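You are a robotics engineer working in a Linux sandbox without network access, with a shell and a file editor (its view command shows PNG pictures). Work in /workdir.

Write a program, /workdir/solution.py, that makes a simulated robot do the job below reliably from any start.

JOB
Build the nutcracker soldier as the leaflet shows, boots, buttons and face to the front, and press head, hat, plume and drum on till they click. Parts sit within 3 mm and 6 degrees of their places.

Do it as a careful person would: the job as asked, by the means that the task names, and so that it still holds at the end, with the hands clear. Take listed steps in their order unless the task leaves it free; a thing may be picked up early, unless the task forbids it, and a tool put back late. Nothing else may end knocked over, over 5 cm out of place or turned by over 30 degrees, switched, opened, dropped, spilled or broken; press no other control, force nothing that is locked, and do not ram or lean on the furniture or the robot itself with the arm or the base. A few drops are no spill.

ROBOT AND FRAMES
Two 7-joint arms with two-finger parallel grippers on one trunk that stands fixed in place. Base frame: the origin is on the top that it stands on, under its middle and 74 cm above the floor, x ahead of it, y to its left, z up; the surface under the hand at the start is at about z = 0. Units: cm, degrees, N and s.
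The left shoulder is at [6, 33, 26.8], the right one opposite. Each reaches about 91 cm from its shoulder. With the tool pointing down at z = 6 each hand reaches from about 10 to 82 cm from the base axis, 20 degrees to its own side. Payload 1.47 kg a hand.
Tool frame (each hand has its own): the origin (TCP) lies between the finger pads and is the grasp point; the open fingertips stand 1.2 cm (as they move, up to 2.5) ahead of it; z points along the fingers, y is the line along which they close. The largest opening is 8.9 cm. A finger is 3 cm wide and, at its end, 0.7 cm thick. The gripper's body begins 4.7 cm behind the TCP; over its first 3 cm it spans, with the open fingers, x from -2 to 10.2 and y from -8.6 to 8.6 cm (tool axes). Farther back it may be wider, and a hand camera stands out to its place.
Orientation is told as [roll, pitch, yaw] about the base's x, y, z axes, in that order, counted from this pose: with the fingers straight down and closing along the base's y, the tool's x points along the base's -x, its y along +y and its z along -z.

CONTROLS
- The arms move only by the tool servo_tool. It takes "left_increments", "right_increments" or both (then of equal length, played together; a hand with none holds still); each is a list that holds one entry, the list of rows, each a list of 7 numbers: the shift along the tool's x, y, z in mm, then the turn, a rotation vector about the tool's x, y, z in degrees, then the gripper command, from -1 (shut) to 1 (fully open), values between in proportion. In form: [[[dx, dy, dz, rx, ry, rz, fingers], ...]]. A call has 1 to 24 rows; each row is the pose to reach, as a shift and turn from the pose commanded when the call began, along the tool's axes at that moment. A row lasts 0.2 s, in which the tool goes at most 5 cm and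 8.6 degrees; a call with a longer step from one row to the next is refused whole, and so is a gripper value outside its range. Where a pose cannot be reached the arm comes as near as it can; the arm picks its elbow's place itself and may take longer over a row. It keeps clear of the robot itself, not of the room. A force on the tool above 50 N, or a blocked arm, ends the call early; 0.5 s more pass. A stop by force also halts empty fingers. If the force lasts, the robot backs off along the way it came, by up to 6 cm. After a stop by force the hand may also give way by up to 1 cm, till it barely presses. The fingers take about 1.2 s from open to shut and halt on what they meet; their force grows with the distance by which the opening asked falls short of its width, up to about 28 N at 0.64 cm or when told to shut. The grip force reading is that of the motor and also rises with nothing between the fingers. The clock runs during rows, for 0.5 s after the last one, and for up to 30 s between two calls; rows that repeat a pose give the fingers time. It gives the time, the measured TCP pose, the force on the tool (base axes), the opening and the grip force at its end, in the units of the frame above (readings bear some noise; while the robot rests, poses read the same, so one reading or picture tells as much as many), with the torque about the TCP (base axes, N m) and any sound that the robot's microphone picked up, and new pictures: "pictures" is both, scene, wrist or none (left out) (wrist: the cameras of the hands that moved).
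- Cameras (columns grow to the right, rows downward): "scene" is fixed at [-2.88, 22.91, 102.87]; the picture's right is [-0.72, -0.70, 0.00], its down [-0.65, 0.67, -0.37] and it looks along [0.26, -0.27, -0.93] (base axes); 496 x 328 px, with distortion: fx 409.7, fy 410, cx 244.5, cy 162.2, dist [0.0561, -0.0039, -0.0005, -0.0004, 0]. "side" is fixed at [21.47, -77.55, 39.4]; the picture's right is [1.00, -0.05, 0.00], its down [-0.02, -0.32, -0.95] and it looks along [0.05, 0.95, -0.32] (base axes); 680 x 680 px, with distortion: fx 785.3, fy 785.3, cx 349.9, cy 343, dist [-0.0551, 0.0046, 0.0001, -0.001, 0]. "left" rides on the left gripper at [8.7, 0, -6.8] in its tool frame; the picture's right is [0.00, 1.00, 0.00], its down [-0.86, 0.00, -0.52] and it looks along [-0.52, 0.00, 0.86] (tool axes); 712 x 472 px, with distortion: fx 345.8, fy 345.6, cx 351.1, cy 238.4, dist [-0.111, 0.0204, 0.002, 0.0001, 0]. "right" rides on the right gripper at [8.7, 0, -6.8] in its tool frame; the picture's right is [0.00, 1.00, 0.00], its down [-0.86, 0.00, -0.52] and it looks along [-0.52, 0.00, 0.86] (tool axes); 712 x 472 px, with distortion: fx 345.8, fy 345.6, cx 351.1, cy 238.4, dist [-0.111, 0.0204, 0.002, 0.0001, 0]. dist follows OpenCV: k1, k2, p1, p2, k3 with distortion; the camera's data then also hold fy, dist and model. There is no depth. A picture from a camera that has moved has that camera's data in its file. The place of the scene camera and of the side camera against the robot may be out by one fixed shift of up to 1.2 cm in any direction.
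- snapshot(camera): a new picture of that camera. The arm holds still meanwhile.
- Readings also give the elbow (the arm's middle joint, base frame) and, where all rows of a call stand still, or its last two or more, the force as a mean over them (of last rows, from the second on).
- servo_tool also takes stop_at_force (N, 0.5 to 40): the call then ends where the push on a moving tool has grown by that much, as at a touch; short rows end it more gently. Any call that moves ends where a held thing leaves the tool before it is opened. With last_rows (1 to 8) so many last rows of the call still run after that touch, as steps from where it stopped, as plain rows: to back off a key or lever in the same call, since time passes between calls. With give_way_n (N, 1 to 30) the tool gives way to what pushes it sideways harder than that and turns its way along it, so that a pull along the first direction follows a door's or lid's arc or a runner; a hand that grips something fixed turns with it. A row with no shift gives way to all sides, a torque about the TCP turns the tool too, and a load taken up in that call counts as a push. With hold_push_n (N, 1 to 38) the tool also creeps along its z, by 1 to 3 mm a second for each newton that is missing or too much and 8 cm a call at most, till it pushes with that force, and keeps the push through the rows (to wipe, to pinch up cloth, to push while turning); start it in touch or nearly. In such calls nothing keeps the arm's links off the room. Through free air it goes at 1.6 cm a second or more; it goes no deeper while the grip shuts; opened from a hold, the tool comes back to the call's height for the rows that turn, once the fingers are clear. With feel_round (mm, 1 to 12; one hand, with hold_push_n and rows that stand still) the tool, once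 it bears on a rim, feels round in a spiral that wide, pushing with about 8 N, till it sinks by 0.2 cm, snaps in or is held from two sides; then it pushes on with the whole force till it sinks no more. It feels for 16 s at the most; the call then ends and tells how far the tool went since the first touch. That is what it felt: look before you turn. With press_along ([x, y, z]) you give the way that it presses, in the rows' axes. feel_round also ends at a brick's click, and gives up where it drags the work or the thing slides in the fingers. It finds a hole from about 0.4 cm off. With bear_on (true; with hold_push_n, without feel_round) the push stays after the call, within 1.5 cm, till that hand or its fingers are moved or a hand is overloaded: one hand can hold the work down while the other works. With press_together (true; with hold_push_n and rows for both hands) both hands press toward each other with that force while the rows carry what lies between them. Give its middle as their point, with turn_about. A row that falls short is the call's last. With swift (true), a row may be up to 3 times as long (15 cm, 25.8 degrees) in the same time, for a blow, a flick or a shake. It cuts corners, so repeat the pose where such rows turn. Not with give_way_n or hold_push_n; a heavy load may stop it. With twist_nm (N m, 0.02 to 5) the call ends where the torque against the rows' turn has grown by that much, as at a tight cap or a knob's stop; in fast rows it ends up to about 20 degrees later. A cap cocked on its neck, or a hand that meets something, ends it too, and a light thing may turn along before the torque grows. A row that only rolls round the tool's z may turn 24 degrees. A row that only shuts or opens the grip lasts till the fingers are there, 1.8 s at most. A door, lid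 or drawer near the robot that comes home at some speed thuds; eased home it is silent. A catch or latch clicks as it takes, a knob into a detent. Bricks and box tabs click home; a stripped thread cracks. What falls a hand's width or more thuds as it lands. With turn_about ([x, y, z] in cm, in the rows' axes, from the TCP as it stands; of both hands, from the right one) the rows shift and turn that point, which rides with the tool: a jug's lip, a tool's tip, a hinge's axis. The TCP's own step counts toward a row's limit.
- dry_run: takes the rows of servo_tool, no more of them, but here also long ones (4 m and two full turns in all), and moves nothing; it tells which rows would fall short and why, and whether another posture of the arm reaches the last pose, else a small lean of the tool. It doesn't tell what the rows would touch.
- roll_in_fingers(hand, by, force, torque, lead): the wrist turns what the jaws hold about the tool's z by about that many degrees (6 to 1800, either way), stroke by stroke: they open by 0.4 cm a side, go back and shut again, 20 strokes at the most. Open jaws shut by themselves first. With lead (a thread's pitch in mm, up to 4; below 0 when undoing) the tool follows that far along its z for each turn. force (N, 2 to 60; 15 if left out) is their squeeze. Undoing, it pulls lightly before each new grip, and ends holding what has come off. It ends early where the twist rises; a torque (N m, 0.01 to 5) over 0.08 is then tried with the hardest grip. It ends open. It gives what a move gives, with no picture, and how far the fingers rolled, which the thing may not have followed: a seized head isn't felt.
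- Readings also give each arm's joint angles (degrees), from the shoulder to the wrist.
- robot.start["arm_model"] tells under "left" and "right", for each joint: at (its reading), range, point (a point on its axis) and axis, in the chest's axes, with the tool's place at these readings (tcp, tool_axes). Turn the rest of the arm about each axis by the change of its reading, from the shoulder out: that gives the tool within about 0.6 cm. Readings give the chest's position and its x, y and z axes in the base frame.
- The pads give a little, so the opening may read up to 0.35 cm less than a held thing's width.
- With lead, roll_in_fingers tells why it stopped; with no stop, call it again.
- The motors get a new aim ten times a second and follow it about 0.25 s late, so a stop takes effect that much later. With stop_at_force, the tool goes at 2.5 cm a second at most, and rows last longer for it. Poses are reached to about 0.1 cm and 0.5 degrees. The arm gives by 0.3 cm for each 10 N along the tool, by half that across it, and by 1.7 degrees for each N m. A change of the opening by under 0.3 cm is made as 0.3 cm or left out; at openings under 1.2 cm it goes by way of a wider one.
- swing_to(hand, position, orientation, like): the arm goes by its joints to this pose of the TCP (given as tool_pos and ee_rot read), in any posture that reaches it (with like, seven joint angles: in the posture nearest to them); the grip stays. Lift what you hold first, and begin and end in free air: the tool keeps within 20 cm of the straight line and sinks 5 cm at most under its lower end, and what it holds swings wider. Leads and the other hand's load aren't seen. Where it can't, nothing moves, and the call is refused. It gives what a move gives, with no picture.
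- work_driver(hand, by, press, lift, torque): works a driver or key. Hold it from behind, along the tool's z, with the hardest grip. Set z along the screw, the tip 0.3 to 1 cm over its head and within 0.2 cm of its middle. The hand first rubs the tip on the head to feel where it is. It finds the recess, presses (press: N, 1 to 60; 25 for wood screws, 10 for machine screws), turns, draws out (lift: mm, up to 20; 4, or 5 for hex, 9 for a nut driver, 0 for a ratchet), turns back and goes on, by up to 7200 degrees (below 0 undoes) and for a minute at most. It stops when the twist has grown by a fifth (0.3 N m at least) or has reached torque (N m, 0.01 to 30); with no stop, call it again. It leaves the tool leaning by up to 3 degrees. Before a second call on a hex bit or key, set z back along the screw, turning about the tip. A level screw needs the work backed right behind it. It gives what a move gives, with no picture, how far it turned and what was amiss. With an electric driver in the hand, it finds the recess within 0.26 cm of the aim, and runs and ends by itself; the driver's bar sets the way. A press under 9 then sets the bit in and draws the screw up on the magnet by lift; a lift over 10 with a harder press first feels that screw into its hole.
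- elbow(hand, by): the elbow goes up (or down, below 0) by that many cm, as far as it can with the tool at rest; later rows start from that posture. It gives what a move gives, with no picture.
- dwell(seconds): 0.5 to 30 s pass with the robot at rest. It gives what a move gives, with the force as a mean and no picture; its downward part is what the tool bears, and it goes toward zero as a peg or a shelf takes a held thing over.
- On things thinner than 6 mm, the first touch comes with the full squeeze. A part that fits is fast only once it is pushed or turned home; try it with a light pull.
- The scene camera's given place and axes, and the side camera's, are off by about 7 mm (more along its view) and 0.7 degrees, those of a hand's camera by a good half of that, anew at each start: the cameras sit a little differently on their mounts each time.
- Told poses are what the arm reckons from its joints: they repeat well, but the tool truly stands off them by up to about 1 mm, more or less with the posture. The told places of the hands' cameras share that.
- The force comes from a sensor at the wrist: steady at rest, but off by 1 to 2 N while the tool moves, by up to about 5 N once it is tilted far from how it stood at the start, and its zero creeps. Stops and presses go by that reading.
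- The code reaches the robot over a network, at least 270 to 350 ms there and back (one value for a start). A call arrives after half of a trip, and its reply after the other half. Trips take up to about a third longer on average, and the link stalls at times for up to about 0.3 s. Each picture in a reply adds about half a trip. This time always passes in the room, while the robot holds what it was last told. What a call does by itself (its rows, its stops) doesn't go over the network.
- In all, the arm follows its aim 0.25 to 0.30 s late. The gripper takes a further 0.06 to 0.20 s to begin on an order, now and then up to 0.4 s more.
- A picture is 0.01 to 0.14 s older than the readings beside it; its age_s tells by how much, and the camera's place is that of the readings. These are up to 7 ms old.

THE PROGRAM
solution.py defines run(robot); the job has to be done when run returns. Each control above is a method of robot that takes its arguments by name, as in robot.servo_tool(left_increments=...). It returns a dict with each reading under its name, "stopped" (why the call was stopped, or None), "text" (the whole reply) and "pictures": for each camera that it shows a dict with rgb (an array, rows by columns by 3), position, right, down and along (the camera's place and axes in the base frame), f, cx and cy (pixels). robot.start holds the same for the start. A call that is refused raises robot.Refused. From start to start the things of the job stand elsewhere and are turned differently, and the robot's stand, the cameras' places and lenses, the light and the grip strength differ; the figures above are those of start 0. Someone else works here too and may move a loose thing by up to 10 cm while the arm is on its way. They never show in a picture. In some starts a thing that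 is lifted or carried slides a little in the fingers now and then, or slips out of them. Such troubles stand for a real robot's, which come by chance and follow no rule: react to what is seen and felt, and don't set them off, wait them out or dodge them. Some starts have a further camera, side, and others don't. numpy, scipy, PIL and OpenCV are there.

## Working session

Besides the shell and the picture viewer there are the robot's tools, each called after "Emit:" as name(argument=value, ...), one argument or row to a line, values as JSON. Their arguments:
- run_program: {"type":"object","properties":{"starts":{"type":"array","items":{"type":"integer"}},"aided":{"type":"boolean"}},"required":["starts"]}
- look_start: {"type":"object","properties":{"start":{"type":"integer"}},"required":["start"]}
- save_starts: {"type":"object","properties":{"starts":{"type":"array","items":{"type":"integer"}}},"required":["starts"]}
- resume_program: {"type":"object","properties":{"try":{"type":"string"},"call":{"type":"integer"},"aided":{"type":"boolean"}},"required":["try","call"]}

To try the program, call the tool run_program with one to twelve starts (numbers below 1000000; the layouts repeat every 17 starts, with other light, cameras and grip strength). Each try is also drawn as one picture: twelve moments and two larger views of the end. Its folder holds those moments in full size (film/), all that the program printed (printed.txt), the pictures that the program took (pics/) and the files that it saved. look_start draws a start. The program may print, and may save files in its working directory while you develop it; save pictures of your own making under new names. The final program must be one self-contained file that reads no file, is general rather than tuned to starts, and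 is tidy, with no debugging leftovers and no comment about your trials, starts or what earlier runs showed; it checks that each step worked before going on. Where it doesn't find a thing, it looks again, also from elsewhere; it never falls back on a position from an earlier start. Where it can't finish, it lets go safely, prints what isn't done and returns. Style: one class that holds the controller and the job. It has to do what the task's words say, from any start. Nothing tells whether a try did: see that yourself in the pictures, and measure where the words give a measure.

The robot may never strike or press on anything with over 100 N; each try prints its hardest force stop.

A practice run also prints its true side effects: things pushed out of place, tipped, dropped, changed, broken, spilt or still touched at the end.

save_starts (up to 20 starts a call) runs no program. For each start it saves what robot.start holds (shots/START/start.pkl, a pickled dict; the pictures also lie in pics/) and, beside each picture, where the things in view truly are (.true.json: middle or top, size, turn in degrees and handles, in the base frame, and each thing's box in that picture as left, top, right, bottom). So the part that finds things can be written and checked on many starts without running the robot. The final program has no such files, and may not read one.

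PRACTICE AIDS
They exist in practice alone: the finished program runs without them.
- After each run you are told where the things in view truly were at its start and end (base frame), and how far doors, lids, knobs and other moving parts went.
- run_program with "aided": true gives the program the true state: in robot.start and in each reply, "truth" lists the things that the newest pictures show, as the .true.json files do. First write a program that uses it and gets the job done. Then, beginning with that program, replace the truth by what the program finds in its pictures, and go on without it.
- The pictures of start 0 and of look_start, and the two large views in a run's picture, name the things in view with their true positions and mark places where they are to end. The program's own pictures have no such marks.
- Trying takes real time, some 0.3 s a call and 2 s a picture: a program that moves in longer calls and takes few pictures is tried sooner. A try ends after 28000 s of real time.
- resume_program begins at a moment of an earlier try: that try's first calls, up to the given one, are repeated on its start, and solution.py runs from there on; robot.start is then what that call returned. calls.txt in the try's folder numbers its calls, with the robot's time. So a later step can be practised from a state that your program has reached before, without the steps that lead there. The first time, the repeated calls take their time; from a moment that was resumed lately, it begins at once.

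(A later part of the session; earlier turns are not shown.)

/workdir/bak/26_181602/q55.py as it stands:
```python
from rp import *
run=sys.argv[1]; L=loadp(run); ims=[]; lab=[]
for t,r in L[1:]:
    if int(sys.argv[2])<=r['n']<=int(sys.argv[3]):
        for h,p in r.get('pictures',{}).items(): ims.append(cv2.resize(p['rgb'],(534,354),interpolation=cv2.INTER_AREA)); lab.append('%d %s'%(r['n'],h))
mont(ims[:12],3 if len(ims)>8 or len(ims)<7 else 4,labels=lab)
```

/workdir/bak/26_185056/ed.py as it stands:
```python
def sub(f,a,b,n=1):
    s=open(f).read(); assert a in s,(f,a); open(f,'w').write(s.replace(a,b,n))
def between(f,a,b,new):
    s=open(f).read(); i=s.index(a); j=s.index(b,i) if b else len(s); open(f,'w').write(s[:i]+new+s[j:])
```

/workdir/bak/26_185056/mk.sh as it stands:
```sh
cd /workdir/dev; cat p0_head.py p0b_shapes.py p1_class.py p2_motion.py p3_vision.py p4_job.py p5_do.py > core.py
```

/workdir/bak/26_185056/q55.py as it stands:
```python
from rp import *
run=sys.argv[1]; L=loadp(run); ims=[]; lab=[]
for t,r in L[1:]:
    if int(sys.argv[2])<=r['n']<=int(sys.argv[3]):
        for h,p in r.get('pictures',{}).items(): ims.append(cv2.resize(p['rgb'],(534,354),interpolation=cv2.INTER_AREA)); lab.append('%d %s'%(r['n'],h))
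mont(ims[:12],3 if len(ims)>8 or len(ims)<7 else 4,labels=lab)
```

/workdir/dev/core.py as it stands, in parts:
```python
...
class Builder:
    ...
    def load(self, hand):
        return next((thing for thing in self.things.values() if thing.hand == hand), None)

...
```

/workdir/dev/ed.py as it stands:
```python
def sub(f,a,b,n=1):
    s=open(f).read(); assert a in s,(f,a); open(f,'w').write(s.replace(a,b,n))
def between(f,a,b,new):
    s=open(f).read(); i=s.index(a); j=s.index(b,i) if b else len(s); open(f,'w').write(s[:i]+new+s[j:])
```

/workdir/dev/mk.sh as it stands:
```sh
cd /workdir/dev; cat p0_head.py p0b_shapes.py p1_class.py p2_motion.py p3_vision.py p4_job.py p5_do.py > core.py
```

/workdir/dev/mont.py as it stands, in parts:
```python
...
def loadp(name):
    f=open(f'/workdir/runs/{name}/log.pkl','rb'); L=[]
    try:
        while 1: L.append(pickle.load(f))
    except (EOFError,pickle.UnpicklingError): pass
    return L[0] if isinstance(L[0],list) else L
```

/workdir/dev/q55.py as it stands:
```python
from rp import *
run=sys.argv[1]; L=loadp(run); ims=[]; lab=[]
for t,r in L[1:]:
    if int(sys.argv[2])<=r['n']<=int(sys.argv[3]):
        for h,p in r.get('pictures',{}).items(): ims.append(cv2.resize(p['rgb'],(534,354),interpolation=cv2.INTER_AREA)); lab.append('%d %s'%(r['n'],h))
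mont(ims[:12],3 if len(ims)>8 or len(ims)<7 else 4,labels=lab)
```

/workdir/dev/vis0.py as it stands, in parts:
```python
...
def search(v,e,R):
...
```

```bash
cd /workdir/dev; cat chk.py; python res.py 034 | cut -c1-220 | head -70
```

```text
"""stdin lines: start px py pyaw | leg x y yaw | leg | coat | arm | arm | staff x y | head x y yaw | hat x y | plume x y | drum x y"""
from rp import *
for line in sys.stdin:
    if not line.strip(): continue
    f=[list(map(float,p.split())) for p in line.split('|')]
    names=['leg','leg','coat','arm','arm','staff','head','hat','plume','drum']; T={}
    for k,v in zip(names,f[1:]): T.setdefault(k,[]).append(v)
    F=shift(*f[0][1:3])@turn(Z,f[0][3]); G={'plinth':F}; out=[]
    for k,seats in STEPS.items():
        for s in seats:
            G[k]=g=G[s.base]@s.offset; c=transform(g,[*OFF.get(k,(0,0)),SHAPES[k].height/2])
            q=min(T[k],key=lambda q:np.linalg.norm(c[:2]-q[:2])); d=np.linalg.norm(q[:2]-c[:2])
            y=wrap(q[2]-np.degrees(np.arctan2(g[1,0],g[0,0]))) if len(q)>2 else 0
            out.append('%s %.2f%s'%(k,d,'/%.0f'%y if len(q)>2 else ''))
    print(int(f[0][0]),' '.join(out))
034_start120 n386 t1181 {'recover': 2, 'REFUSED': 3, 'snap': 7} arm[ 0.  0. -0.] y1 t2; arm[-0.2 -0.1 -0. ] y1 t2
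034_start125 n375 t1152 {'SLID': 1, 'recover': 3, 'snap': 7} arm[-0.  0. -0.] y1 t2
034_start126 n389 t1116 {'recover': 2, 'REFUSED': 1, 'snap': 8} arm[ 0.1  0.  -0. ] y0 t2; arm[-0. -0. -0.] y0 t3; head[0.  0.  0.1] y2 t0
034_start128 n329 t968 {'recover': 1, 'snap': 8} arm[-0.   0.1 -0. ] y0 t2; arm[-0.1 -0.1 -0. ] y1 t2; head[-0.  -0.1  0.1] y2 t0
034_start129 n410 t1138 {'SLID': 5, 'recover': 2, 'REFUSED': 1, 'snap': 8} coat[-0.   0.1  0.1] y2 t0; arm[0. 0. 0.] y2 t2; arm[-0. -0.  0.] y1 t2
034_start130 n555 t1671 {'recover': 8, 'put failed': 2, 'take failed': 1, 'gone': 1, 'REFUSED': 2, 'snap': 7} arm[ 0.  0. -0.] y1 t2; arm[-0.1 -0.1 -0. ] y0 t3
034_start131 n299 t863 {'snap': 8} arm[ 0.1 -0.1 -0. ] y-1 t2; arm[ 0.1  0.1 -0. ] y-1 t3
034_start132 n348 t1068 {'DROPPED': 2, 'recover': 4, 'put failed': 1, 'thud': 1, 'snap': 7} leg[-0.  -0.1  0. ] y-2 t0; arm[ 0.1  0.  -0. ] y0 t2
034_start133 n330 t971 {'recover': 1, 'REFUSED': 1, 'snap': 7} arm[-0.1  0.   0. ] y0 t2
034_start134 n313 t903 {'SLID': 1, 'recover': 1, 'snap': 8} leg[-0.1 -0.1  0. ] y-2 t0; arm[-0.2 -0.  -0. ] y-1 t3
```

```bash
cd /workdir/runs; for d in 034_*; do echo == $d; grep -E "INJECT|DROPPED|CAUGHT|SHOVE|closely|plan None|failed|gone|SLID|standup|straighten|moved|lost" $d/notes.txt | cut -c1-120 | head -20; done
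```

```text
== 034_start120
64 255 other leg REFUSED swing_to it found no way there; nothing moved {'position': array([28.4, 16.8, 66.5]), 'orientat
67 262 other leg REFUSED swing_to it found no way there; nothing moved {'position': array([15.4, 18. , 34.1]), 'orientat
88 326 other leg closely other leg True 3 [17.27 19.29  1.68] 100
88 326 other leg still lost []
115 409 other leg still lost []
140 485 coat REFUSED swing_to it found no way there; nothing moved {'position': array([23. , 62. , 61.8]), 'orientation'
310 964 staff standup 0.61 [-0.52 11.81]
324 1004 staff standup 0.61 [-0.47 11.71]
338 1042 staff standup 0.61 [-0.47 11.71]
352 1082 staff standup 0.61 [-0.48 11.72]
== 034_start125
94 346 other leg closely other leg True 3 [45.24 37.35  1.66] 100
94 346 other leg still lost []
127 443 other leg still lost []
245 800 head closely head True 3 [ 16.42 -14.35   2.12] 90
245 800 head still lost []
288 920 hat SLID 0.94 115 [-0.09  0.08 -0.07  0.41  0.53 -2.28]
== 034_start126
78 270 other leg still lost []
286 822 other arm REFUSED swing_to it found no way there; nothing moved {'position': array([32.5, -8.7, 32.5]), 'orienta
295 852 staff moved late
299 870 staff still lost []
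321 928 staff standup 0.6 [-0.49 11.79]
352 1012 staff standup 0.6 [-0.68 12.06]
365 1047 staff standup 0.6 [-0.72 12.19]
377 1081 staff standup 0.6 [-0.53  6.37]
== 034_start128
77 276 other leg still lost []
267 801 staff standup 0.61 [-0.54 11.83]
278 830 staff standup 0.61 [-0.52 11.85]
288 856 staff standup 0.61 [-0.46 11.72]
== 034_start129
43 168 one leg SLID 0.67 25 [  0.17   0.    -4.13   1.83  -3.11 -27.14]
45 175 one leg SLID 0.87 53 [-0.28 -0.28  0.22 -2.07  2.35  6.92]
53 195 one leg straighten 0.4
96 319 other leg still lost []
131 411 coat SLID 0.93 247 [ 0.03  0.02 -0.31 -0.54  0.4   0.06]
132 413 coat SLID 0.83 199 [-0.    0.02 -0.78 -0.69  0.91  0.06]
195 600 other arm still lost []
257 759 head straighten 0.5
268 784 head straighten 0.5
371 1041 staff REFUSED swing_to it found no way there; nothing moved {'position': array([26.9, 15.6, 41.1]), 'orientatio
394 1099 drum SLID 0.90 92 [-0.15 -0.27 -0.27  1.08 -0.58 -9.74]
== 034_start130
34 133 survey still lost []
81 293 one leg still lost []
121 409 other leg take failed 3.7
131 446 other leg closely other leg True 3 [21.18 44.18  1.03] 90
131 446 other leg still lost []
161 569 other leg closely other leg True 3 [36.77 -4.69  1.03] 90
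161 569 other leg still lost []
196 647 other leg put failed
201 664 other leg put failed
224 737 other leg closely other leg True 3 [15.84 13.87  1.03] 90
224 737 other leg still lost []
228 748 other leg gone one leg 0.14354066985645933
236 778 other leg closely one leg False 3 [25.65 35.99  5.89] 0
252 838 other leg closely one leg True 3 [15.57  4.31  4.8 ] 0
252 838 other leg still lost []
279 910 other leg still lost []
344 1088 one arm REFUSED swing_to it found no way there; nothing moved {'position': array([32.4, 35.7, 37.1]), 'orientat
346 1093 one arm REFUSED swing_to it found no way there; nothing moved {'position': array([32.4, 35.7, 37.1]), 'orientat
362 1142 one arm still lost []
505 1537 staff standup 0.59 [-0.48 11.75]
== 034_start131
238 699 staff standup 0.6 [-0.74 12.21]
248 725 staff standup 0.6 [-0.46 11.72]
260 757 staff standup 0.6 [-0.29 11.44]
== 034_start132
61 229 one leg DROPPED one leg
61 229 one leg put failed
73 276 one leg closely one leg True 3 [30.19 14.71  1.05] 90
73 276 one leg still lost []
96 352 one leg still lost []
231 752 hat DROPPED hat
237 774 hat still lost []
240 782 hat moved late
254 827 hat closely hat True 3 [ 9.56 -7.28  1.9 ] 0
254 827 hat still lost []
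== 034_start133
78 275 one leg still lost []
185 588 head REFUSED swing_to it found no way there; nothing moved {'position': array([33.6, 15.6, 34.1]), 'orientation'
300 893 staff standup 0.61 [-0.71 12.22]
== 034_start134
74 262 other leg still lost []
92 319 other leg straighten 0.4
260 764 staff standup 0.61 [-0.72 12.17]
270 789 staff standup 0.61 [-0.73 12.17]
287 827 drum SLID 0.96 115 [-0.02  0.   -0.33  0.    0.23 -1.36]
```

```bash
cd /workdir/dev; python chk.py <<'E'
120 38.8 -1.8 -80|39.3 -2.9 -81|38.8 -0.5 -80|39.6 -1.6 -79|39.0 1.1 101|40.1 -4.3 -79|36.6 3.6|39.3 -1.7 -79|39.6 -1.6|39.6 -1.6|36.8 -6.5
125 21.7 6.7 -43|22.8 6.0 -43|21.0 7.7 -43|22.3 7.3 -42|24.3 5.5 -42|20.3 9.1 138|16.8 9.6|22.1 7.1 -42|22.3 7.3|22.3 7.3|23.0 1.7
126 32.6 -1.8 -59|33.5 -2.7 -59|32.2 -0.6 -59|33.3 -1.4 -59|31.9 0.9 121|34.7 -3.7 -59|28.7 2.4|33.1 -1.5 -57|33.3 -1.4|33.3 -1.4|32.5 -6.9
128 36.9 6.7 22|35.6 6.4 22|38.0 7.4 23|36.6 7.4 23|34.1 6.3 -157|39.0 8.5 22|32.2 3.4|36.7 7.1 24|36.6 7.4|36.6 7.4|41.9 5.7
129 26.6 8.2 -111|26.5 6.9 -112|27.3 9.2 -111|27.4 7.9 -109|28.3 10.4 70|26.4 5.4 -109|27.5 13.9|27.1 8.0 -111|27.4 7.9|27.4 7.9|22.5 5.1
130 32.7 9.5 8|33.9 9.9 9|31.4 9.5 8|32.6 10.2 9|35.2 10.7 9|29.9 9.8 -172|27.3 7.4|32.6 10.0 9|32.6 10.2|32.6 10.2|37.3 7.3
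131 38.1 -0.9 2|39.4 -0.6 1|36.9 -0.7 3|38.1 -0.1 2|35.5 -0.1 -179|40.8 -0.1 1|32.5 -2.4|38.1 -0.4 1|38.1 -0.1|38.1 -0.1|42.5 -3.6
132 18.7 8.8 2|19.9 9.1 2|17.4 9.0 0|18.6 9.6 2|21.4 9.7 2|16.0 9.6 -179|13.1 7.4|18.7 9.3 3|18.6 9.6|18.6 9.6|23.0 6.1
133 35.2 14.5 93|35.0 13.2 94|34.9 15.8 94|34.4 14.4 93|34.3 17.1 94|34.5 11.7 -87|36.8 9.0|34.7 14.5 93|34.4 14.4|34.4 14.4|37.8 19.0
134 44.3 13.5 70|43.6 12.3 68|44.4 14.7 71|43.6 13.7 70|42.6 11.1 -111|44.5 16.2 71|43.5 7.7|43.8 13.6 70|43.6 13.7|43.6 13.7|48.4 16.6
E
cd ../runs; for d in 034_start{120,126,128,131,134,133,130}; do echo == $d; grep -E "audit staff|standup" $d/notes.txt | cut -c1-120; done
```

```text
120 leg 0.08/-1 leg 0.08/0 coat 0.06/1 arm 0.07/1 arm 0.21/1 head 0.05/1 hat 0.06 plume 0.06 staff 0.10 drum 0.02
125 leg 0.07/0 leg 0.07/0 coat 0.06/1 arm 0.12/1 arm 0.02/1 head 0.02/1 hat 0.06 plume 0.06 staff 0.04 drum 0.07
126 leg 0.02/0 leg 0.03/0 coat 0.02/0 arm 0.07/0 arm 0.04/0 head 0.02/2 hat 0.02 plume 0.02 staff 0.02 drum 0.09
128 leg 0.07/1 leg 0.11/0 coat 0.04/1 arm 0.08/0 arm 0.16/1 head 0.12/2 hat 0.04 plume 0.04 staff 0.10 drum 0.04
129 leg 0.07/-1 leg 0.07/0 coat 0.05/2 arm 0.05/2 arm 0.02/1 head 0.02/0 hat 0.05 plume 0.05 staff 0.04 drum 0.10
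130 leg 0.07/1 leg 0.12/0 coat 0.09/1 arm 0.04/1 arm 0.15/0 head 0.06/1 hat 0.09 plume 0.09 staff 0.13 drum 0.05
131 leg 0.08/-1 leg 0.08/1 coat 0.03/0 arm 0.13/-1 arm 0.11/-1 head 0.06/-1 hat 0.03 plume 0.03 staff 0.11 drum 0.05
132 leg 0.06/0 leg 0.07/-2 coat 0.07/0 arm 0.09/0 arm 0.10/-1 head 0.06/1 hat 0.07 plume 0.07 staff 0.05 drum 0.11
133 leg 0.09/1 leg 0.05/1 coat 0.06/0 arm 0.04/1 arm 0.13/0 head 0.07/0 hat 0.06 plume 0.06 staff 0.11 drum 0.07
134 leg 0.09/1 leg 0.13/-2 coat 0.09/0 arm 0.07/1 arm 0.20/-1 head 0.10/0 hat 0.09 plume 0.09 staff 0.13 drum 0.02
== 034_start120
303 941 staff audit staff 0.86 [ 0.02  0.03 -0.  ] t 2.0 s 0.0 0.91
310 964 staff standup 0.61 [-0.52 11.81]
318 985 staff audit staff 0.91 [-0.01 -0.03 -0.02] t 2.2 s -0.0 0.92
324 1004 staff standup 0.61 [-0.47 11.71]
332 1024 staff audit staff 0.90 [-0.02 -0.03 -0.01] t 3.0 s -0.0 1.26
338 1042 staff standup 0.61 [-0.47 11.71]
346 1063 staff audit staff 0.92 [-0.02 -0.06 -0.02] t 2.1 s -0.0 1.02
352 1082 staff standup 0.61 [-0.48 11.72]
360 1103 staff audit staff 0.91 [-0.01 -0.02 -0.02] t 0.2 s -0.0 0.18
384 1173 next audit staff 0.97 [-0.03  0.04 -0.05] t 0.2 s 0.0 0.26
== 034_start126
316 914 staff audit staff 0.97 [0.01 0.   0.03] t 2.5 s 0.0 0.95
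321 928 staff standup 0.6 [-0.49 11.79]
329 949 staff audit staff 0.94 [0.01 0.02 0.02] t 0.3 s 0.0 0.12
348 997 next audit staff 0.96 [-0.03  0.01 -0.05] t 3.1 s 0.0 1.18
352 1012 staff standup 0.6 [-0.68 12.06]
360 1032 staff audit staff 0.97 [ 0.03 -0.    0.02] t 2.7 s 0.0 1.18
365 1047 staff standup 0.6 [-0.72 12.19]
372 1066 staff audit staff 0.96 [0.   0.04 0.01] t 2.9 s 0.0 1.24
377 1081 staff standup 0.6 [-0.53  6.37]
385 1102 staff audit staff 0.90 [ 0.02 -0.02  0.03] t 0.2 s -0.0 0.15
387 1109 next audit staff 0.92 [-0.01  0.03 -0.  ] t 0.2 s 0.0 0.10
== 034_start128
263 787 staff audit staff 0.95 [-0.01  0.05 -0.01] t 2.8 s 0.0 1.18
267 801 staff standup 0.61 [-0.54 11.83]
274 819 staff audit staff 0.94 [0.01 0.01 0.05] t 2.0 s 0.0 0.81
278 830 staff standup 0.61 [-0.52 11.85]
284 843 staff audit staff 0.94 [-0.03  0.01  0.02] t 3.3 s -0.0 1.30
288 856 staff standup 0.61 [-0.46 11.72]
294 872 staff audit staff 0.94 [0.01 0.02 0.03] t 0.2 s 0.0 0.14
313 921 next audit staff 0.98 [ 0.02  0.05 -0.02] t 0.1 s 0.0 0.18
327 960 next audit staff 0.98 [ 0.03  0.04 -0.02] t 0.1 s -0.0 0.18
== 034_start131
234 687 staff audit staff 0.95 [0.02 0.02 0.  ] t 2.4 s 0.0 1.03
238 699 staff standup 0.6 [-0.74 12.21]
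244 712 staff audit staff 0.91 [-0.03  0.02 -0.01] t 2.8 s -0.0 1.15
248 725 staff standup 0.6 [-0.46 11.72]
255 742 staff audit staff 0.96 [0.01 0.05 0.01] t 2.0 s -0.0 0.96
260 757 staff standup 0.6 [-0.29 11.44]
266 773 staff audit staff 0.94 [-0.01 -0.01  0.  ] t 0.2 s -0.0 0.10
286 819 next audit staff 0.99 [-0.03  0.01 -0.04] t 0.3 s -0.0 0.19
297 855 next audit staff 0.99 [-0.02  0.02 -0.04] t 0.3 s -0.0 0.19
== 034_start134
256 752 staff audit staff 0.99 [ 0.03 -0.02  0.  ] t 1.9 s 0.0 0.84
260 764 staff standup 0.61 [-0.72 12.17]
266 777 staff audit staff 0.98 [ 0.    0.03 -0.02] t 2.9 s 0.0 1.19
270 789 staff standup 0.61 [-0.73 12.17]
278 805 staff audit staff 0.98 [-0.02 -0.03  0.02] t 0.3 s -0.0 0.17
301 866 next audit staff 0.99 [-0.02 -0.01  0.01] t 0.1 s -0.0 0.11
311 896 next audit staff 0.99 [-0.03 -0.   -0.01] t 0.0 s -0.0 0.11
== 034_start133
296 881 staff audit staff 0.98 [ 0.02 -0.03  0.02] t 3.0 s 0.0 1.26
300 893 staff standup 0.61 [-0.71 12.22]
306 906 staff audit staff 0.95 [-0.02 -0.    0.02] t 0.7 s 0.0 0.31
328 963 next audit staff 0.96 [-0.01  0.01 -0.03] t 0.2 s -0.0 0.10
== 034_start130
501 1526 staff audit staff 0.91 [-0.01 -0.01  0.01] t 1.7 s 0.0 0.70
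505 1537 staff standup 0.59 [-0.48 11.75]
511 1549 staff audit staff 0.89 [-0.    0.04 -0.01] t 2.5 s 0.0 1.08
515 1562 staff standup 0.59 [-0.54 11.83]
522 1579 staff audit staff 0.92 [ 0.02  0.   -0.01] t 0.5 s 0.0 0.18
541 1627 next audit staff 0.97 [ 0.01  0.02 -0.02] t 0.2 s -0.0 0.11
553 1664 next audit staff 0.97 [ 0.01  0.03 -0.03] t 0.3 s 0.0 0.14
```

```bash
cd /workdir/runs; cat > ../dev/q63.py <<'E'
import glob,re
rows=[];first=[]
for f in sorted(glob.glob('/workdir/runs/03[0-9]_*/notes.txt'))+sorted(glob.glob('/workdir/runs/029_*/notes.txt')):
    last=None;seen=False
    for l in open(f):
        m=re.search(r'standup ([\d.]+) \[\s*(\S+)\s+(\S+?)\s*\]',l)
        if m: last=(float(m[2]),float(m[3]))
        m=re.search(r'audit staff .* t ([\d.]+)',l)
        if m and last: rows.append((f[14:26],*last,float(m[1]))); last=None
        if m and not seen: first.append(float(m[1])); seen=True
import collections
d=collections.defaultdict(list)
for r in rows: d[(round(r[1]*4)/4,round(r[2]/2)*2)].append(r[3])
for k in sorted(d): print(k,len(d[k]),sum(x<1 for x in d[k]),d[k])
print(len(first),sum(x<1 for x in first),first)
E
python ../dev/q63.py; cd ../dev; sed -n 437,590p p5_do.py
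```

```text
(-1.0, 10) 1 1 [0.3]
(-1.0, 16) 51 15 [0.1, 3.0, 1.7, 1.5, 0.7, 2.7, 2.8, 0.4, 2.8, 0.2, 3.4, 0.5, 1.4, 3.3, 1.6, 2.6, 0.1, 2.2, 1.1, 1.4, 0.6, 0.5, 2.8, 2.9, 0.1, 3.2, 0.1, 3.0, 2.1, 2.5, 1.4, 2.7, 0.1, 3.0, 0.5, 2.3, 1.4, 3.2, 0.4, 3.1, 2.6, 0.3, 1.5, 2.7, 2.3, 2.3, 3.5, 0.1, 2.0, 3.4, 1.4]
(-0.75, 10) 7 4 [2.2, 2.9, 0.2, 2.7, 0.4, 0.5, 0.5]
(-0.75, 12) 6 2 [2.7, 2.9, 2.8, 0.7, 2.9, 0.3]
(-0.75, 16) 6 1 [2.4, 0.4, 3.5, 2.7, 3.3, 2.0]
(-0.5, 6) 1 1 [0.2]
(-0.5, 12) 32 12 [0.1, 2.5, 0.1, 2.8, 1.7, 2.9, 1.9, 0.3, 2.8, 0.8, 3.7, 1.7, 0.6, 0.5, 2.0, 1.6, 0.1, 3.2, 3.2, 3.0, 0.3, 2.2, 3.0, 2.1, 0.2, 0.3, 2.0, 3.3, 0.2, 2.5, 0.5, 2.0]
(-0.25, 12) 11 6 [0.1, 0.1, 2.4, 0.1, 2.8, 0.6, 3.1, 2.4, 0.5, 2.6, 0.2]
47 14 [0.7, 2.9, 2.2, 3.2, 1.1, 0.1, 1.4, 3.8, 2.9, 2.3, 1.4, 1.9, 0.2, 2.6, 0.3, 2.6, 0.1, 0.4, 2.6, 3.0, 2.5, 2.1, 0.3, 2.1, 2.6, 0.8, 2.2, 2.1, 1.6, 2.4, 2.1, 2.3, 1.9, 2.0, 0.3, 2.5, 2.8, 0.4, 1.7, 2.4, 0.3, 3.0, 1.9, 0.4, 0.8, 0.6, 3.0]

    def measure(self, part, views):
        """Finds what share of its tolerance a seated part is off its place, or that it has come out."""
        goal = self.goal(part.seat)
        share = self.best_fit(part, [part.pose, goal], views)
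        if (share < 0.7 or part.kind == "staff") and not part.clicked:
            plain = part.pose
            askew = self.best_fit(part, [plain] + [goal @ off for off in ASKEW.get(part.kind, [])], views)
            if askew > 0.45:
                share = askew
            else:
                self.shift_stack(part, plain)
        if part.kind in ("leg", "head") and not part.clicked:
            share = self.find_spin(part, views, self.at_rest)
        gone = share < 0.45 and any(self.has_moved(part, view) for view in views)
        if not part.clicked and (gone or not self.sits_in(part, part.seat)):
            self.note('gone', part.name, share)
            for rider in self.stack(part):
                rider.seat, rider.clicked, rider.lost = None, False, True
            part.lost, part.views = share < 0.7, list(views)
            return
        away, tilt, spin = self.deviation(part, part.seat)
        waits = part.seat.clicks and not part.clicked
        middle = transform(inverse(goal), self.middle(part)) - part.shape.height / 2 * Z
        part.fault = max(*np.linalg.norm(np.array([away, middle]) * [1, 1, not waits], axis=1) / 0.3,
                         np.hypot(tilt, spin * (not part.shape.turns_freely)) / 6)
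        part.views = list(views) if self.needs_work(part) else []
        self.note('audit', part.name, '%.2f' % share, away, 't %.1f s %.1f' % (tilt, spin * (not part.shape.turns_freely)), '%.2f' % part.fault)
        if part.fault < 0.8 and not self.needs_work(part):
            self.shift_stack(part, goal @ turn(Z, spin))

    def crooked(self, part):
        """Whether a seated part is worth a correction. The parts that others are lined up with are
        set closely while they can still be reached, and so are the arms and the staff, which sag."""
        next_one = {"leg": "coat", "coat": "head", "head": "hat"}.get(part.kind)
        close = 0.45 if next_one and not self.things[next_one].seat else 0.55 if part.kind in ("arm", "staff") else 0.8
        return part.fault > (close if part.corrections < 3 else 0.8) and part.corrections < 7 and not part.clicked

    def needs_work(self, part):
        return not part.seat or self.crooked(part) or (part.seat.clicks and not part.clicked and part.corrections < 10)

    def transfer(self, thing, seats):
        """Takes a loose part one step nearer to its seat."""
        plans = []
        for gape in (GAPE, NARROW_GAPE):
            if all(plan.cost > MARGINAL for plan in plans):
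                thing.gape = gape
                plans += filter(None, [self.plan_step(thing, seats)])
        plan = min(plans, key=lambda each: each.cost - 6 * each.gape, default=None)
        self.note('plan', plan and (plan.gape, plan.hand, plan.seat.base, round(plan.cost, 1), untwist(plan.grasp)))
        if not plan:
            self.shove(thing)
            thing.lost = True
        elif self.take(thing, plan):
            self.deliver(thing, plan.seat)

    def work_on(self, thing, seats):
        """Does the next thing that this part needs."""
        if not thing.seat:
            if not thing.studied:
                self.study(thing)
            if not thing.lost:
                self.transfer(thing, seats)
        else:
            self.correct(thing)
            thing.corrections += 1
        if thing.seat:
            self.audit(thing)

    def look_round(self):
        for hand in HANDS:
            self.move(hand, [moved_by(self.aim[hand], max(37 - self.aim[hand][2, 3], 0.1) * Z)])
        views = self.survey()
        self.find_all(views)
        for _ in range(3):
            if self.lost_things():
                views = []
            if not self.recover():
                return
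            top = transform(self.things["plinth"].pose, (0, 0, PLINTH_TOP))
            for hand in HANDS:
                views += self.views_of(top, (0, 180), 80, 14, [hand]) + self.views_of(top, (45,), 35, 20, [hand])
            if not self.lost_things():
                break
        self.calibrate(views, (8, 4, 2, 2))
        self.note('mount', *[untwist(inverse(CAMERA_MOUNT) @ self.mount[hand]) for hand in HANDS])

    def pending(self):
        """The parts that need work, of the first step in the leaflet that has any."""
        parts = [thing for kind in STEPS for thing in self.things.values()
                 if thing.kind == kind and self.needs_work(thing)]
        return [part for part in parts if part.kind == parts[0].kind]

    def next_part(self):
        """The part to work on next, with the seats it may take."""
        parts = self.pending()
        for part in parts:
            if part.seat:
                return part, [part.seat]
        return self.first_of(parts, self.free_seats(parts[0])) if parts else (None, [])

    def build(self):
        """Works through the leaflet. The whole figure is checked before the staff stands in
        the way of an arm, and at the end."""
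        checked = False
        for _ in range(40):
            self.checkpoint('next')
            if not self.recover():
                return
            thing, seats = self.next_part()
            if not checked and (not thing or (thing.kind == "staff" and not thing.seat)):
                self.audit(self.things["plinth"])
                checked = True
                continue
            if not thing or not self.see_through(thing, seats):
                return
            checked = False

    def see_through(self, thing, seats):
        """Works on a part till it is done, or an earlier one needs work; tells whether the job can go on."""
        for _ in range(14):
            self.checkpoint(thing.name)
            self.work_on(thing, seats)
            if thing.hand or not self.recover():
                return False
            if thing.name not in [part.name for part in self.pending()]:
                return True
        return bool(thing.seat)

    def finish(self):
        """Puts down what the hands still hold, takes them clear and tells how the job stands."""
        for hand in HANDS:
            if self.load(hand):
                self.set_down(self.load(hand))
            self.park(hand)
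        undone = [thing.name for thing in self.things.values() if thing.kind in STEPS
                  and (not thing.seat or thing.fault > 1 or thing.clicked != thing.seat.clicks)]
        print("Not done: " + ", ".join(undone) if undone else "The soldier is built.")

    def do_job(self):
        try:
            self.look_round()
            self.build()
        except self.robot.Refused as refusal:
            print("A call was refused:", refusal)
        finally:
            self.finish()


def run(robot):
    Builder(robot).do_job()
```

```bash
cd /workdir/dev; cat > x3.py <<'E'
from ed import *
sub('p5_do.py','''        return part.fault > (close if part.corrections < 3 else 0.8) and part.corrections < 7 and not part.clicked
''','''        tries = 16 if part.kind == "staff" else 7
        return part.fault > (close if part.corrections < 3 else 0.8) and part.corrections < tries and not part.clicked
''')
E
PYTHONPATH=. python x3.py; sh mk.sh; sed -n 1,125p ../runs/034_start130/notes.txt | cut -c1-150
```

```text
29 115 survey recover ['plinth']
34 133 survey refind plinth True [32.42  9.12  1.55] 0
34 133 survey still lost []
52 194 survey mount [ 0.02  0.01  0.14  0.17  0.17 -0.15] [ 0.11  0.1   0.73 -0.17 -0.14 -0.12]
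56 220 one leg plan 1.6 left rack 12.8 [ -1.2    1.93   4.33 105.69 -58.75  81.1 ]
61 238 one leg inspect 0.03 1.0 []
65 246 one leg grip [-0.08  0.13 -0.06  0.2  -0.04  0.41]
65 246 one leg firm 0.89 90 [ 0.   -0.   -0.    0.   -0.    0.03]
68 254 one leg firm 0.95 96 [ 0.01 -0.    0.   -0.08 -0.11  0.05]
68 254 one leg line True [-0.01 -0.11  4.09 -0.18 -0.06  0.09] [ 0.01 -0.    0.   -0.08 -0.11  0.05]
69 256 one leg firm 0.93 88 [ 0.01 -0.   -0.   -0.05 -0.09  0.04]
69 256 one leg line True [-0.03 -0.07  1.72 -0.13 -0.07  0.12] [ 0.01 -0.   -0.   -0.05 -0.09  0.04]
70 259 one leg in [ 0.82  0.03 -0.27  0.12  0.15 -0.05] 0.87
71 261 one leg STOP touch
71 261 one leg home 0.01
73 266 one leg recover ['one leg']
81 293 one leg refind one leg True [25.66 29.95  5.94] 0
81 293 one leg still lost []
89 317 one leg plan 1.6 right plinth 0.4 [  -0.16   -0.58    5.27  109.58 -142.8    -0.  ]
91 324 one leg inspect 0.03 0.5 []
95 332 one leg grip [-0.04 -0.02 -0.03  0.1   0.25  0.35]
95 332 one leg firm 0.91 32 [-0.    0.   -0.   -0.    0.03  0.01]
97 340 one leg firm 0.91 37 [ 0.01  0.   -0.    0.02 -0.01  0.27]
97 340 one leg line True [ 1.21 -0.1   4.06  0.09  0.06  0.12] [ 0.01  0.   -0.    0.02 -0.01  0.27]
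98 342 one leg firm 0.95 34 [ 0.    0.01 -0.    0.06 -0.01  0.34]
98 342 one leg line True [-0.04  0.03  1.7   0.14  0.06  0.27] [ 0.    0.01 -0.    0.06 -0.01  0.34]
99 345 one leg in [ 0.01 -0.   -0.9  -0.09 -0.01  0.23] 0.90
100 348 one leg home 0.06
104 357 one leg audit one leg 0.97 [-0.   -0.01 -0.01] t 0.1 s -0.3 0.06
113 386 other leg plan 1.6 left rack 14.3 [   2.22   -0.49    7.33  -11.49 -104.53   -8.82]
118 402 other leg inspect 0.00 0.1 []
120 407 other leg STOP touch
121 409 other leg take failed 3.7
121 409 other leg recover ['other leg']
126 429 other leg refind other leg True [21.15 44.19  1.03] 90
131 446 other leg closely other leg True 3 [21.18 44.18  1.03] 90
131 446 other leg still lost []
137 464 other leg plan 1.6 right None 8.7 [  1.99   0.2    4.57   3.06 -59.95   5.31]
140 503 other leg inspect 0.05 0.9 []
144 512 other leg grip [ 0.04  0.05 -0.01  0.5  -0.78  2.55]
144 512 other leg firm 0.85 97 [ 0.    0.    0.    0.   -0.02  0.08]
145 518 other leg firm 0.88 97 [-0.03 -0.01 -0.02 -0.09  0.14 -0.07]
145 518 other leg line True [ 3.08  0.41 -0.13  0.19  0.14 -0.14] [-0.03 -0.01 -0.02 -0.09  0.14 -0.07]
146 520 other leg firm 0.92 99 [-0.04 -0.01 -0.02 -0.1   0.35 -0.17]
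146 520 other leg line True [ 0.71  0.16  0.    0.19  0.34 -0.23] [-0.04 -0.01 -0.02 -0.1   0.35 -0.17]
147 523 other leg STOP touch
147 523 other leg in [-0.03  0.02  0.01  0.15 -0.07 -0.24] -0.02
148 524 other leg home -0.02
150 528 other leg recover ['other leg']
156 549 other leg refind other leg True [36.79 -4.68  1.02] 90
161 569 other leg closely other leg True 3 [36.77 -4.69  1.03] 90
161 569 other leg still lost []
166 586 other leg plan 1.6 right plinth 3.5 [  1.95   0.     7.9  166.26   0.15 -68.87]
171 601 other leg inspect 0.04 0.3 []
175 610 other leg grip [ 0.   -0.01 -0.02 -0.09  0.31 -1.47]
175 610 other leg firm 1.00 182 [-0.   -0.    0.   -0.    0.01 -0.04]
177 617 other leg hidden 0.57
177 617 other leg line True [-1.2  -0.02  4.1  -0.07 -0.07  0.01] [-0.   -0.    0.   -0.    0.01 -0.04]
178 620 other leg hidden 0.25
178 620 other leg line True [ 0.03  0.06  1.83  0.03 -0.07  0.09] [-0.   -0.    0.   -0.    0.01 -0.04]
179 621 other leg STOP touch
179 621 other leg in [-1.16 -0.06 -1.21 -0.08  0.07 -0.01] 1.67
180 623 other leg hidden 0.24
180 623 other leg line True [ 0.03 -0.04  1.77 -0.06 -0.05  0.05] [-0.   -0.    0.   -0.    0.01 -0.04]
181 624 other leg hidden 0.22
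181 624 other leg line True [-0.1  -0.05  1.67 -0.07 -0.06  0.06] [-0.   -0.    0.   -0.    0.01 -0.04]
182 626 other leg hidden 0.22
182 626 other leg line True [-0.01 -0.05  1.67 -0.08 -0.05  0.06] [-0.   -0.    0.   -0.    0.01 -0.04]
183 628 other leg STOP touch
183 628 other leg in [-1.16  0.01 -1.18 -0.1   0.05  0.02] 1.65
184 629 other leg hidden 0.22
184 629 other leg line True [ 0.   -0.01  1.71 -0.13 -0.04 -0.01] [-0.   -0.    0.   -0.    0.01 -0.04]
185 630 other leg hidden 0.22
185 630 other leg line True [0.07 0.06 1.74 0.37 0.47 0.07] [-0.   -0.    0.   -0.    0.01 -0.04]
186 632 other leg STOP touch
186 632 other leg in [-1.16 -0.03 -1.21  0.32 -0.46 -0.32] 1.69
187 633 other leg hidden 0.24
187 633 other leg line True [ 0.1  -0.08  1.69 -0.33 -0.35  0.08] [-0.   -0.    0.   -0.    0.01 -0.04]
188 635 other leg hidden 0.23
188 635 other leg line True [-0.13 -0.09  1.68 -0.33 -0.33  0.07] [-0.   -0.    0.   -0.    0.01 -0.04]
189 637 other leg STOP touch
189 637 other leg in [-1.14 -0.02 -1.14  0.14  0.12  0.11] 1.61
190 638 other leg hidden 0.23
190 638 other leg line True [-0.15 -0.07  1.7   0.01 -0.1  -0.11] [-0.   -0.    0.   -0.    0.01 -0.04]
191 640 other leg hidden 0.22
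191 640 other leg line True [-0.03  0.18  1.73 -0.06 -0.09 -0.16] [-0.   -0.    0.   -0.    0.01 -0.04]
192 641 other leg STOP touch
192 641 other leg in [-1.19  0.02 -1.13  0.1   0.09  0.08] 1.64
193 642 other leg hidden 0.23
193 642 other leg line True [-0.08  0.16  1.7   0.08  0.12  0.08] [-0.   -0.    0.   -0.    0.01 -0.04]
194 644 other leg hidden 0.23
194 644 other leg line True [-0.02 -0.13  1.73  0.06  0.1   0.27] [-0.   -0.    0.   -0.    0.01 -0.04]
195 646 other leg STOP touch
195 646 other leg in [-1.17 -0.09 -1.15 -0.15 -0.1  -0.23] 1.64
196 647 other leg put failed
200 662 other leg hidden 0.58
200 662 other leg line True [-1.2  -0.02  4.09 -0.21 -0.11 -0.16] [-0.   -0.    0.   -0.    0.01 -0.04]
201 664 other leg STOP touch
201 664 other leg put failed
205 677 other leg firm 0.40 -30 [ 0.01  0.04 -0.03  0.17 -0.07  0.04]
205 677 other leg line True [ 0.1   0.16  4.06  0.27 -0.22  0.44] [ 0.01  0.04 -0.03  0.17 -0.07  0.04]
206 679 other leg STOP touch
211 692 other leg STOP touch
213 696 other leg recover ['other leg']
218 715 other leg refind other leg True [15.84 13.86  1.04] 90
224 737 other leg closely other leg True 3 [15.84 13.87  1.03] 90
224 737 other leg still lost []
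228 748 other leg gone one leg 0.14354066985645933
228 748 other leg recover ['one leg']
231 761 other leg refind one leg False [42.24 23.01  2.74] 121
236 778 other leg closely one leg False 3 [25.65 35.99  5.89] 0
249 822 other leg refind one leg True [15.56  4.28  4.8 ] 0
252 838 other leg closely one leg True 3 [15.57  4.31  4.8 ] 0
252 838 other leg still lost []
256 849 other leg plan 1.6 right rack 6.3 [   1.98    0.06    5.53    1.48 -104.99    1.14]
261 862 other leg inspect 0.03 0.2 []
265 870 other leg grip [ 0.01 -0.01  0.04 -0.25 -0.05  0.13]
265 870 other leg firm 0.93 84 [-0.   -0.    0.   -0.    0.   -0.02]
266 876 other leg firm 0.93 84 [-0.    0.   -0.01  0.01 -0.    0.02]
266 876 other leg line True [ 0.04 -0.01  4.14  0.14 -0.09 -0.38] [-0.    0.   -0.01  0.01 -0.    0.02]
267 878 other leg firm 0.95 84 [-0.    0.   -0.01  0.01 -0.01 -0.22]
267 878 other leg line True [ 0.09  0.08  1.65  0.09 -0.1  -0.59] [-0.    0.   -0.01  0.01 -0.01 -0.22]
268 880 other leg in [ 0.83  0.03 -0.25 -0.11 -0.1  -0.08] 0.86
269 883 other leg home 0.02
271 887 other leg recover ['other leg']
```

```bash
cd /workdir/dev; cat q51.py; cat > q64.py <<'E'
from rp import *
L=pickle.load(open('/workdir/runs/%s/log.pkl'%sys.argv[1],'rb'))
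print(type(L),type(L[0]), L[1].keys() if isinstance(L[1],dict) else [type(x) for x in L[1]])
E
python q64.py 034_start130
```

```text
from rp import *
run=sys.argv[1]; name=sys.argv[2]; L=loadp(run)
for t,r in L[1:]:
    if int(sys.argv[3])<=r['n']<=int(sys.argv[4]):
        h=[x for x in r['belief'].values() if x[1]]
        tr=[x for x in r.get('truth',[]) if name in x.get('name','')]
        p=r['belief'][name][0]
        print(r['n'],t if isinstance(t,str) else '',np.round(r['left_wrist_force'],1),np.round(r['right_wrist_force'],1),r['left_opening'],r['right_opening'],np.round(p[:3,3],2),r['stopped'] and r['stopped'][:20], [{k:v for k,v in x.items() if k not in('box','size','handles','name')} for x in tr][:1])
<class 'tuple'> <class 'str'> dict_keys(['stopped', 'text', 'clock', 'left_tool_pos', 'left_ee_rot', 'left_wrist_force', 'left_moment', 'left_opening', 'left_gripper_force', 'left_joint angles', 'left_elbow', 'right_tool_pos', 'right_ee_rot', 'right_wrist_force', 'right_moment', 'right_opening', 'right_gripper_force', 'right_joint angles', 'right_elbow', 'chest position', 'chest axes', 'truth', 'arm_model'])
```

```bash
cd /workdir/dev; cat > q64.py <<'E'
from rp import *
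L=loadp(sys.argv[1]); last=None
for t,r in L[1:]:
    if int(sys.argv[2])<=r['n']<=int(sys.argv[3]):
        tr=[(x['name'][-6:],x['centre'],x.get('yaw'),x.get('tilt')) for x in r.get('truth',[]) if any(k in x.get('name','') for k in sys.argv[4:])]
        tr=sorted(set(map(str,tr)))
        if tr and tr!=last: print(r['n'],*tr); last=tr
E
python q64.py 034_start130 100 236 plinth leg | cut -c1-200; python q55.py 034_start130 176 179
```

```text
100 ('ed leg', [20.6, 44.2, 1.0], -176.0, 90) ('ed leg', [33.6, 9.6, 5.3], 8.0, 0) ('plinth', [32.4, 9.2, 1.6], 9.0, 0)
143 ('ed leg', [20.6, 44.2, 1.0], -177.0, 90) ('ed leg', [33.6, 9.6, 5.3], 8.0, 0) ('plinth', [32.4, 9.2, 1.6], 9.0, 0)
144 ('ed leg', [20.6, 44.1, 5.0], -177.0, 90) ('ed leg', [33.6, 9.6, 5.3], 8.0, 0) ('plinth', [32.4, 9.2, 1.6], 9.0, 0)
145 ('ed leg', [33.6, 9.6, 5.3], 8.0, 0) ('ed leg', [36.4, -5.1, 4.2], -140.0, 90) ('plinth', [32.4, 9.2, 1.6], 9.0, 0)
146 ('ed leg', [33.6, 9.6, 5.3], 8.0, 0) ('ed leg', [36.4, -5.0, 1.8], -139.0, 90) ('plinth', [32.4, 9.2, 1.6], 9.0, 0)
147 ('ed leg', [33.6, 9.6, 5.3], 8.0, 0) ('ed leg', [36.4, -5.1, 1.1], -144.0, 91) ('plinth', [32.4, 9.2, 1.6], 9.0, 0)
149 ('ed leg', [33.6, 9.6, 5.3], 8.0, 0) ('ed leg', [36.4, -5.1, 1.0], -135.0, 90) ('plinth', [32.4, 9.2, 1.6], 9.0, 0)
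174 ('ed leg', [33.6, 9.6, 5.3], 8.0, 0) ('ed leg', [36.4, -5.1, 1.0], -138.0, 90) ('plinth', [32.4, 9.2, 1.6], 9.0, 0)
175 ('ed leg', [33.6, 9.6, 5.3], 8.0, 0) ('ed leg', [36.4, -5.2, 5.0], -138.0, 90) ('plinth', [32.4, 9.2, 1.6], 9.0, 0)
176 ('ed leg', [29.9, 9.0, 12.8], 8.0, 0) ('ed leg', [33.6, 9.6, 5.3], 8.0, 0) ('plinth', [32.4, 9.2, 1.6], 9.0, 0)
177 ('ed leg', [29.9, 9.0, 9.4], 8.0, 0) ('ed leg', [33.6, 9.6, 5.3], 8.0, 0) ('plinth', [32.4, 9.2, 1.6], 9.0, 0)
178 ('ed leg', [31.1, 9.3, 7.1], 8.0, 0) ('ed leg', [33.7, 9.7, 5.4], 8.0, 2) ('plinth', [32.4, 9.2, 1.6], 9.0, 0)
179 ('ed leg', [31.1, 9.3, 6.9], 8.0, 0) ('ed leg', [33.8, 9.7, 5.4], 8.0, 3) ('plinth', [32.4, 9.2, 1.6], 9.0, 0)
180 ('ed leg', [31.0, 9.2, 7.0], 8.0, 0) ('ed leg', [33.7, 9.6, 5.4], 8.0, 2) ('plinth', [32.4, 9.2, 1.6], 9.0, 0)
181 ('ed leg', [31.0, 9.2, 6.9], 8.0, 0) ('ed leg', [33.7, 9.6, 5.3], 8.0, 2) ('plinth', [32.4, 9.2, 1.6], 9.0, 0)
182 ('ed leg', [31.1, 9.2, 6.9], 8.0, 0) ('ed leg', [33.8, 9.7, 5.3], 8.0, 2) ('plinth', [32.4, 9.2, 1.6], 9.0, 0)
183 ('ed leg', [31.1, 9.2, 6.9], 8.0, 0) ('ed leg', [33.8, 9.7, 5.3], 8.0, 3) ('plinth', [32.4, 9.2, 1.6], 9.0, 0)
184 ('ed leg', [31.1, 9.3, 7.0], 8.0, 0) ('ed leg', [33.8, 9.7, 5.4], 8.0, 2) ('plinth', [32.4, 9.2, 1.6], 9.0, 0)
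185 ('ed leg', [31.2, 9.3, 7.0], 8.0, 0) ('ed leg', [33.8, 9.8, 5.4], 8.0, 3) ('plinth', [32.4, 9.2, 1.6], 9.0, 0)
186 ('ed leg', [31.3, 9.4, 7.0], 8.0, 0) ('ed leg', [33.9, 9.8, 5.4], 8.0, 4) ('plinth', [32.4, 9.2, 1.6], 9.0, 0)
187 ('ed leg', [31.3, 9.2, 6.9], 8.0, 1) ('ed leg', [33.9, 9.7, 5.4], 9.0, 3) ('plinth', [32.5, 9.2, 1.6], 9.0, 0)
188 ('ed leg', [31.0, 9.2, 6.9], 8.0, 1) ('ed leg', [33.8, 9.7, 5.4], 9.0, 1) ('plinth', [32.5, 9.2, 1.6], 9.0, 0)
189 ('ed leg', [30.9, 9.3, 6.9], 8.0, 1) ('ed leg', [33.8, 9.7, 5.3], 9.0, 1) ('plinth', [32.5, 9.2, 1.6], 9.0, 0)
190 ('ed leg', [31.0, 9.2, 7.0], 8.0, 1) ('ed leg', [33.8, 9.7, 5.4], 9.0, 1) ('plinth', [32.5, 9.2, 1.6], 9.0, 0)
191 ('ed leg', [31.1, 9.5, 7.0], 8.0, 1) ('ed leg', [33.8, 9.8, 5.4], 9.0, 3) ('plinth', [32.5, 9.2, 1.6], 9.0, 0)
192 ('ed leg', [31.1, 9.5, 6.9], 8.0, 1) ('ed leg', [33.8, 9.8, 5.4], 9.0, 3) ('plinth', [32.5, 9.2, 1.6], 9.0, 0)
193 ('ed leg', [31.2, 9.5, 7.0], 8.0, 0) ('ed leg', [34.0, 9.9, 5.4], 10.0, 3) ('plinth', [32.6, 9.3, 1.6], 9.0, 0)
194 ('ed leg', [31.3, 9.2, 7.0], 8.0, 0) ('ed leg', [34.1, 9.7, 5.4], 10.0, 3) ('plinth', [32.7, 9.3, 1.6], 9.0, 0)
195 ('ed leg', [31.3, 9.2, 6.9], 8.0, 0) ('ed leg', [34.1, 9.7, 5.4], 10.0, 3) ('plinth', [32.7, 9.3, 1.6], 8.0, 0)
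196 ('ed leg', [31.3, 9.1, 7.0], 7.0, 0) ('ed leg', [34.1, 9.6, 5.4], 10.0, 3) ('plinth', [32.7, 9.2, 1.6], 8.0, 0)
197 ('ed leg', [31.3, 9.1, 11.5], 7.0, 0) ('ed leg', [34.1, 9.6, 9.9], 10.0, 2) ('plinth', [32.7, 9.2, 1.6], 8.0, 0)
198 ('ed leg', [28.2, -3.9, 20.0], -107.0, 11) ('ed leg', [29.1, -0.9, 20.9], -109.0, 14) ('plinth', [32.7, 9.2, 1.6], 8.0, 0)
199 ('ed leg', [38.1, 0.1, 21.0], -59.0, 14) ('ed leg', [39.8, -2.4, 20.1], -56.0, 11) ('plinth', [32.7, 9.2, 1.6], 8.0, 0)
200 ('ed leg', [30.2, 9.1, 9.3], 7.0, 1) ('ed leg', [33.0, 9.7, 7.8], 10.0, 2) ('plinth', [32.7, 9.2, 1.6], 8.0, 0)
201 ('ed leg', [30.8, 9.2, 8.1], 7.0, 1) ('ed leg', [33.5, 9.8, 6.7], 10.0, 4) ('plinth', [32.7, 9.2, 1.6], 8.0, 0)
202 ('ed leg', [30.8, 9.2, 12.6], 7.0, 1) ('ed leg', [33.5, 9.7, 11.2], 10.0, 4) ('plinth', [32.7, 9.2, 1.6], 8.0, 0)
203 ('ed leg', [28.5, -3.7, 20.1], -106.0, 9) ('ed leg', [29.3, -0.8, 20.9], -109.0, 13) ('plinth', [32.7, 9.2, 1.6], 8.0, 0)
204 ('ed leg', [38.2, 0.0, 20.9], -59.0, 14) ('ed leg', [39.9, -2.4, 20.1], -56.0, 9) ('plinth', [32.7, 9.2, 1.6], 8.0, 0)
205 ('ed leg', [24.0, 33.6, 8.4], -118.0, 5) ('ed leg', [25.3, 36.1, 9.9], -120.0, 1) ('plinth', [32.7, 9.2, 1.6], 8.0, 0)
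206 ('ed leg', [23.9, 33.7, 7.2], -118.0, 4) ('ed leg', [25.2, 36.2, 8.6], -121.0, 0) ('plinth', [32.7, 9.2, 1.6], 8.0, 0)
207 ('ed leg', [22.0, 29.9, 33.6], -118.0, 4) ('ed leg', [23.2, 32.4, 34.9], -121.0, 1) ('plinth', [32.7, 9.2, 1.6], 8.0, 0)
208 ('ed leg', [36.3, 23.5, 37.5], -47.0, 49) ('ed leg', [38.7, 22.0, 38.6], -42.0, 45) ('plinth', [32.7, 9.2, 1.6], 8.0, 0)
209 ('ed leg', [16.0, 4.0, 34.8], 74.0, 0) ('ed leg', [16.6, 6.7, 33.5], 77.0, 5) ('plinth', [32.7, 9.2, 1.6], 8.0, 0)
210 ('ed leg', [16.1, 4.0, 7.8], 74.0, 0) ('ed leg', [16.6, 6.7, 6.5], 77.0, 5) ('plinth', [32.7, 9.2, 1.6], 8.0, 0)
211 ('ed leg', [16.1, 3.9, 6.1], 74.0, 0) ('ed leg', [16.6, 6.6, 4.8], 76.0, 6) ('plinth', [32.7, 9.2, 1.6], 8.0, 0)
212 ('ed leg', [15.4, 14.1, 1.0], 153.0, 90) ('ed leg', [16.1, 4.1, 4.8], 68.0, 0) ('plinth', [32.7, 9.2, 1.6], 8.0, 0)
```

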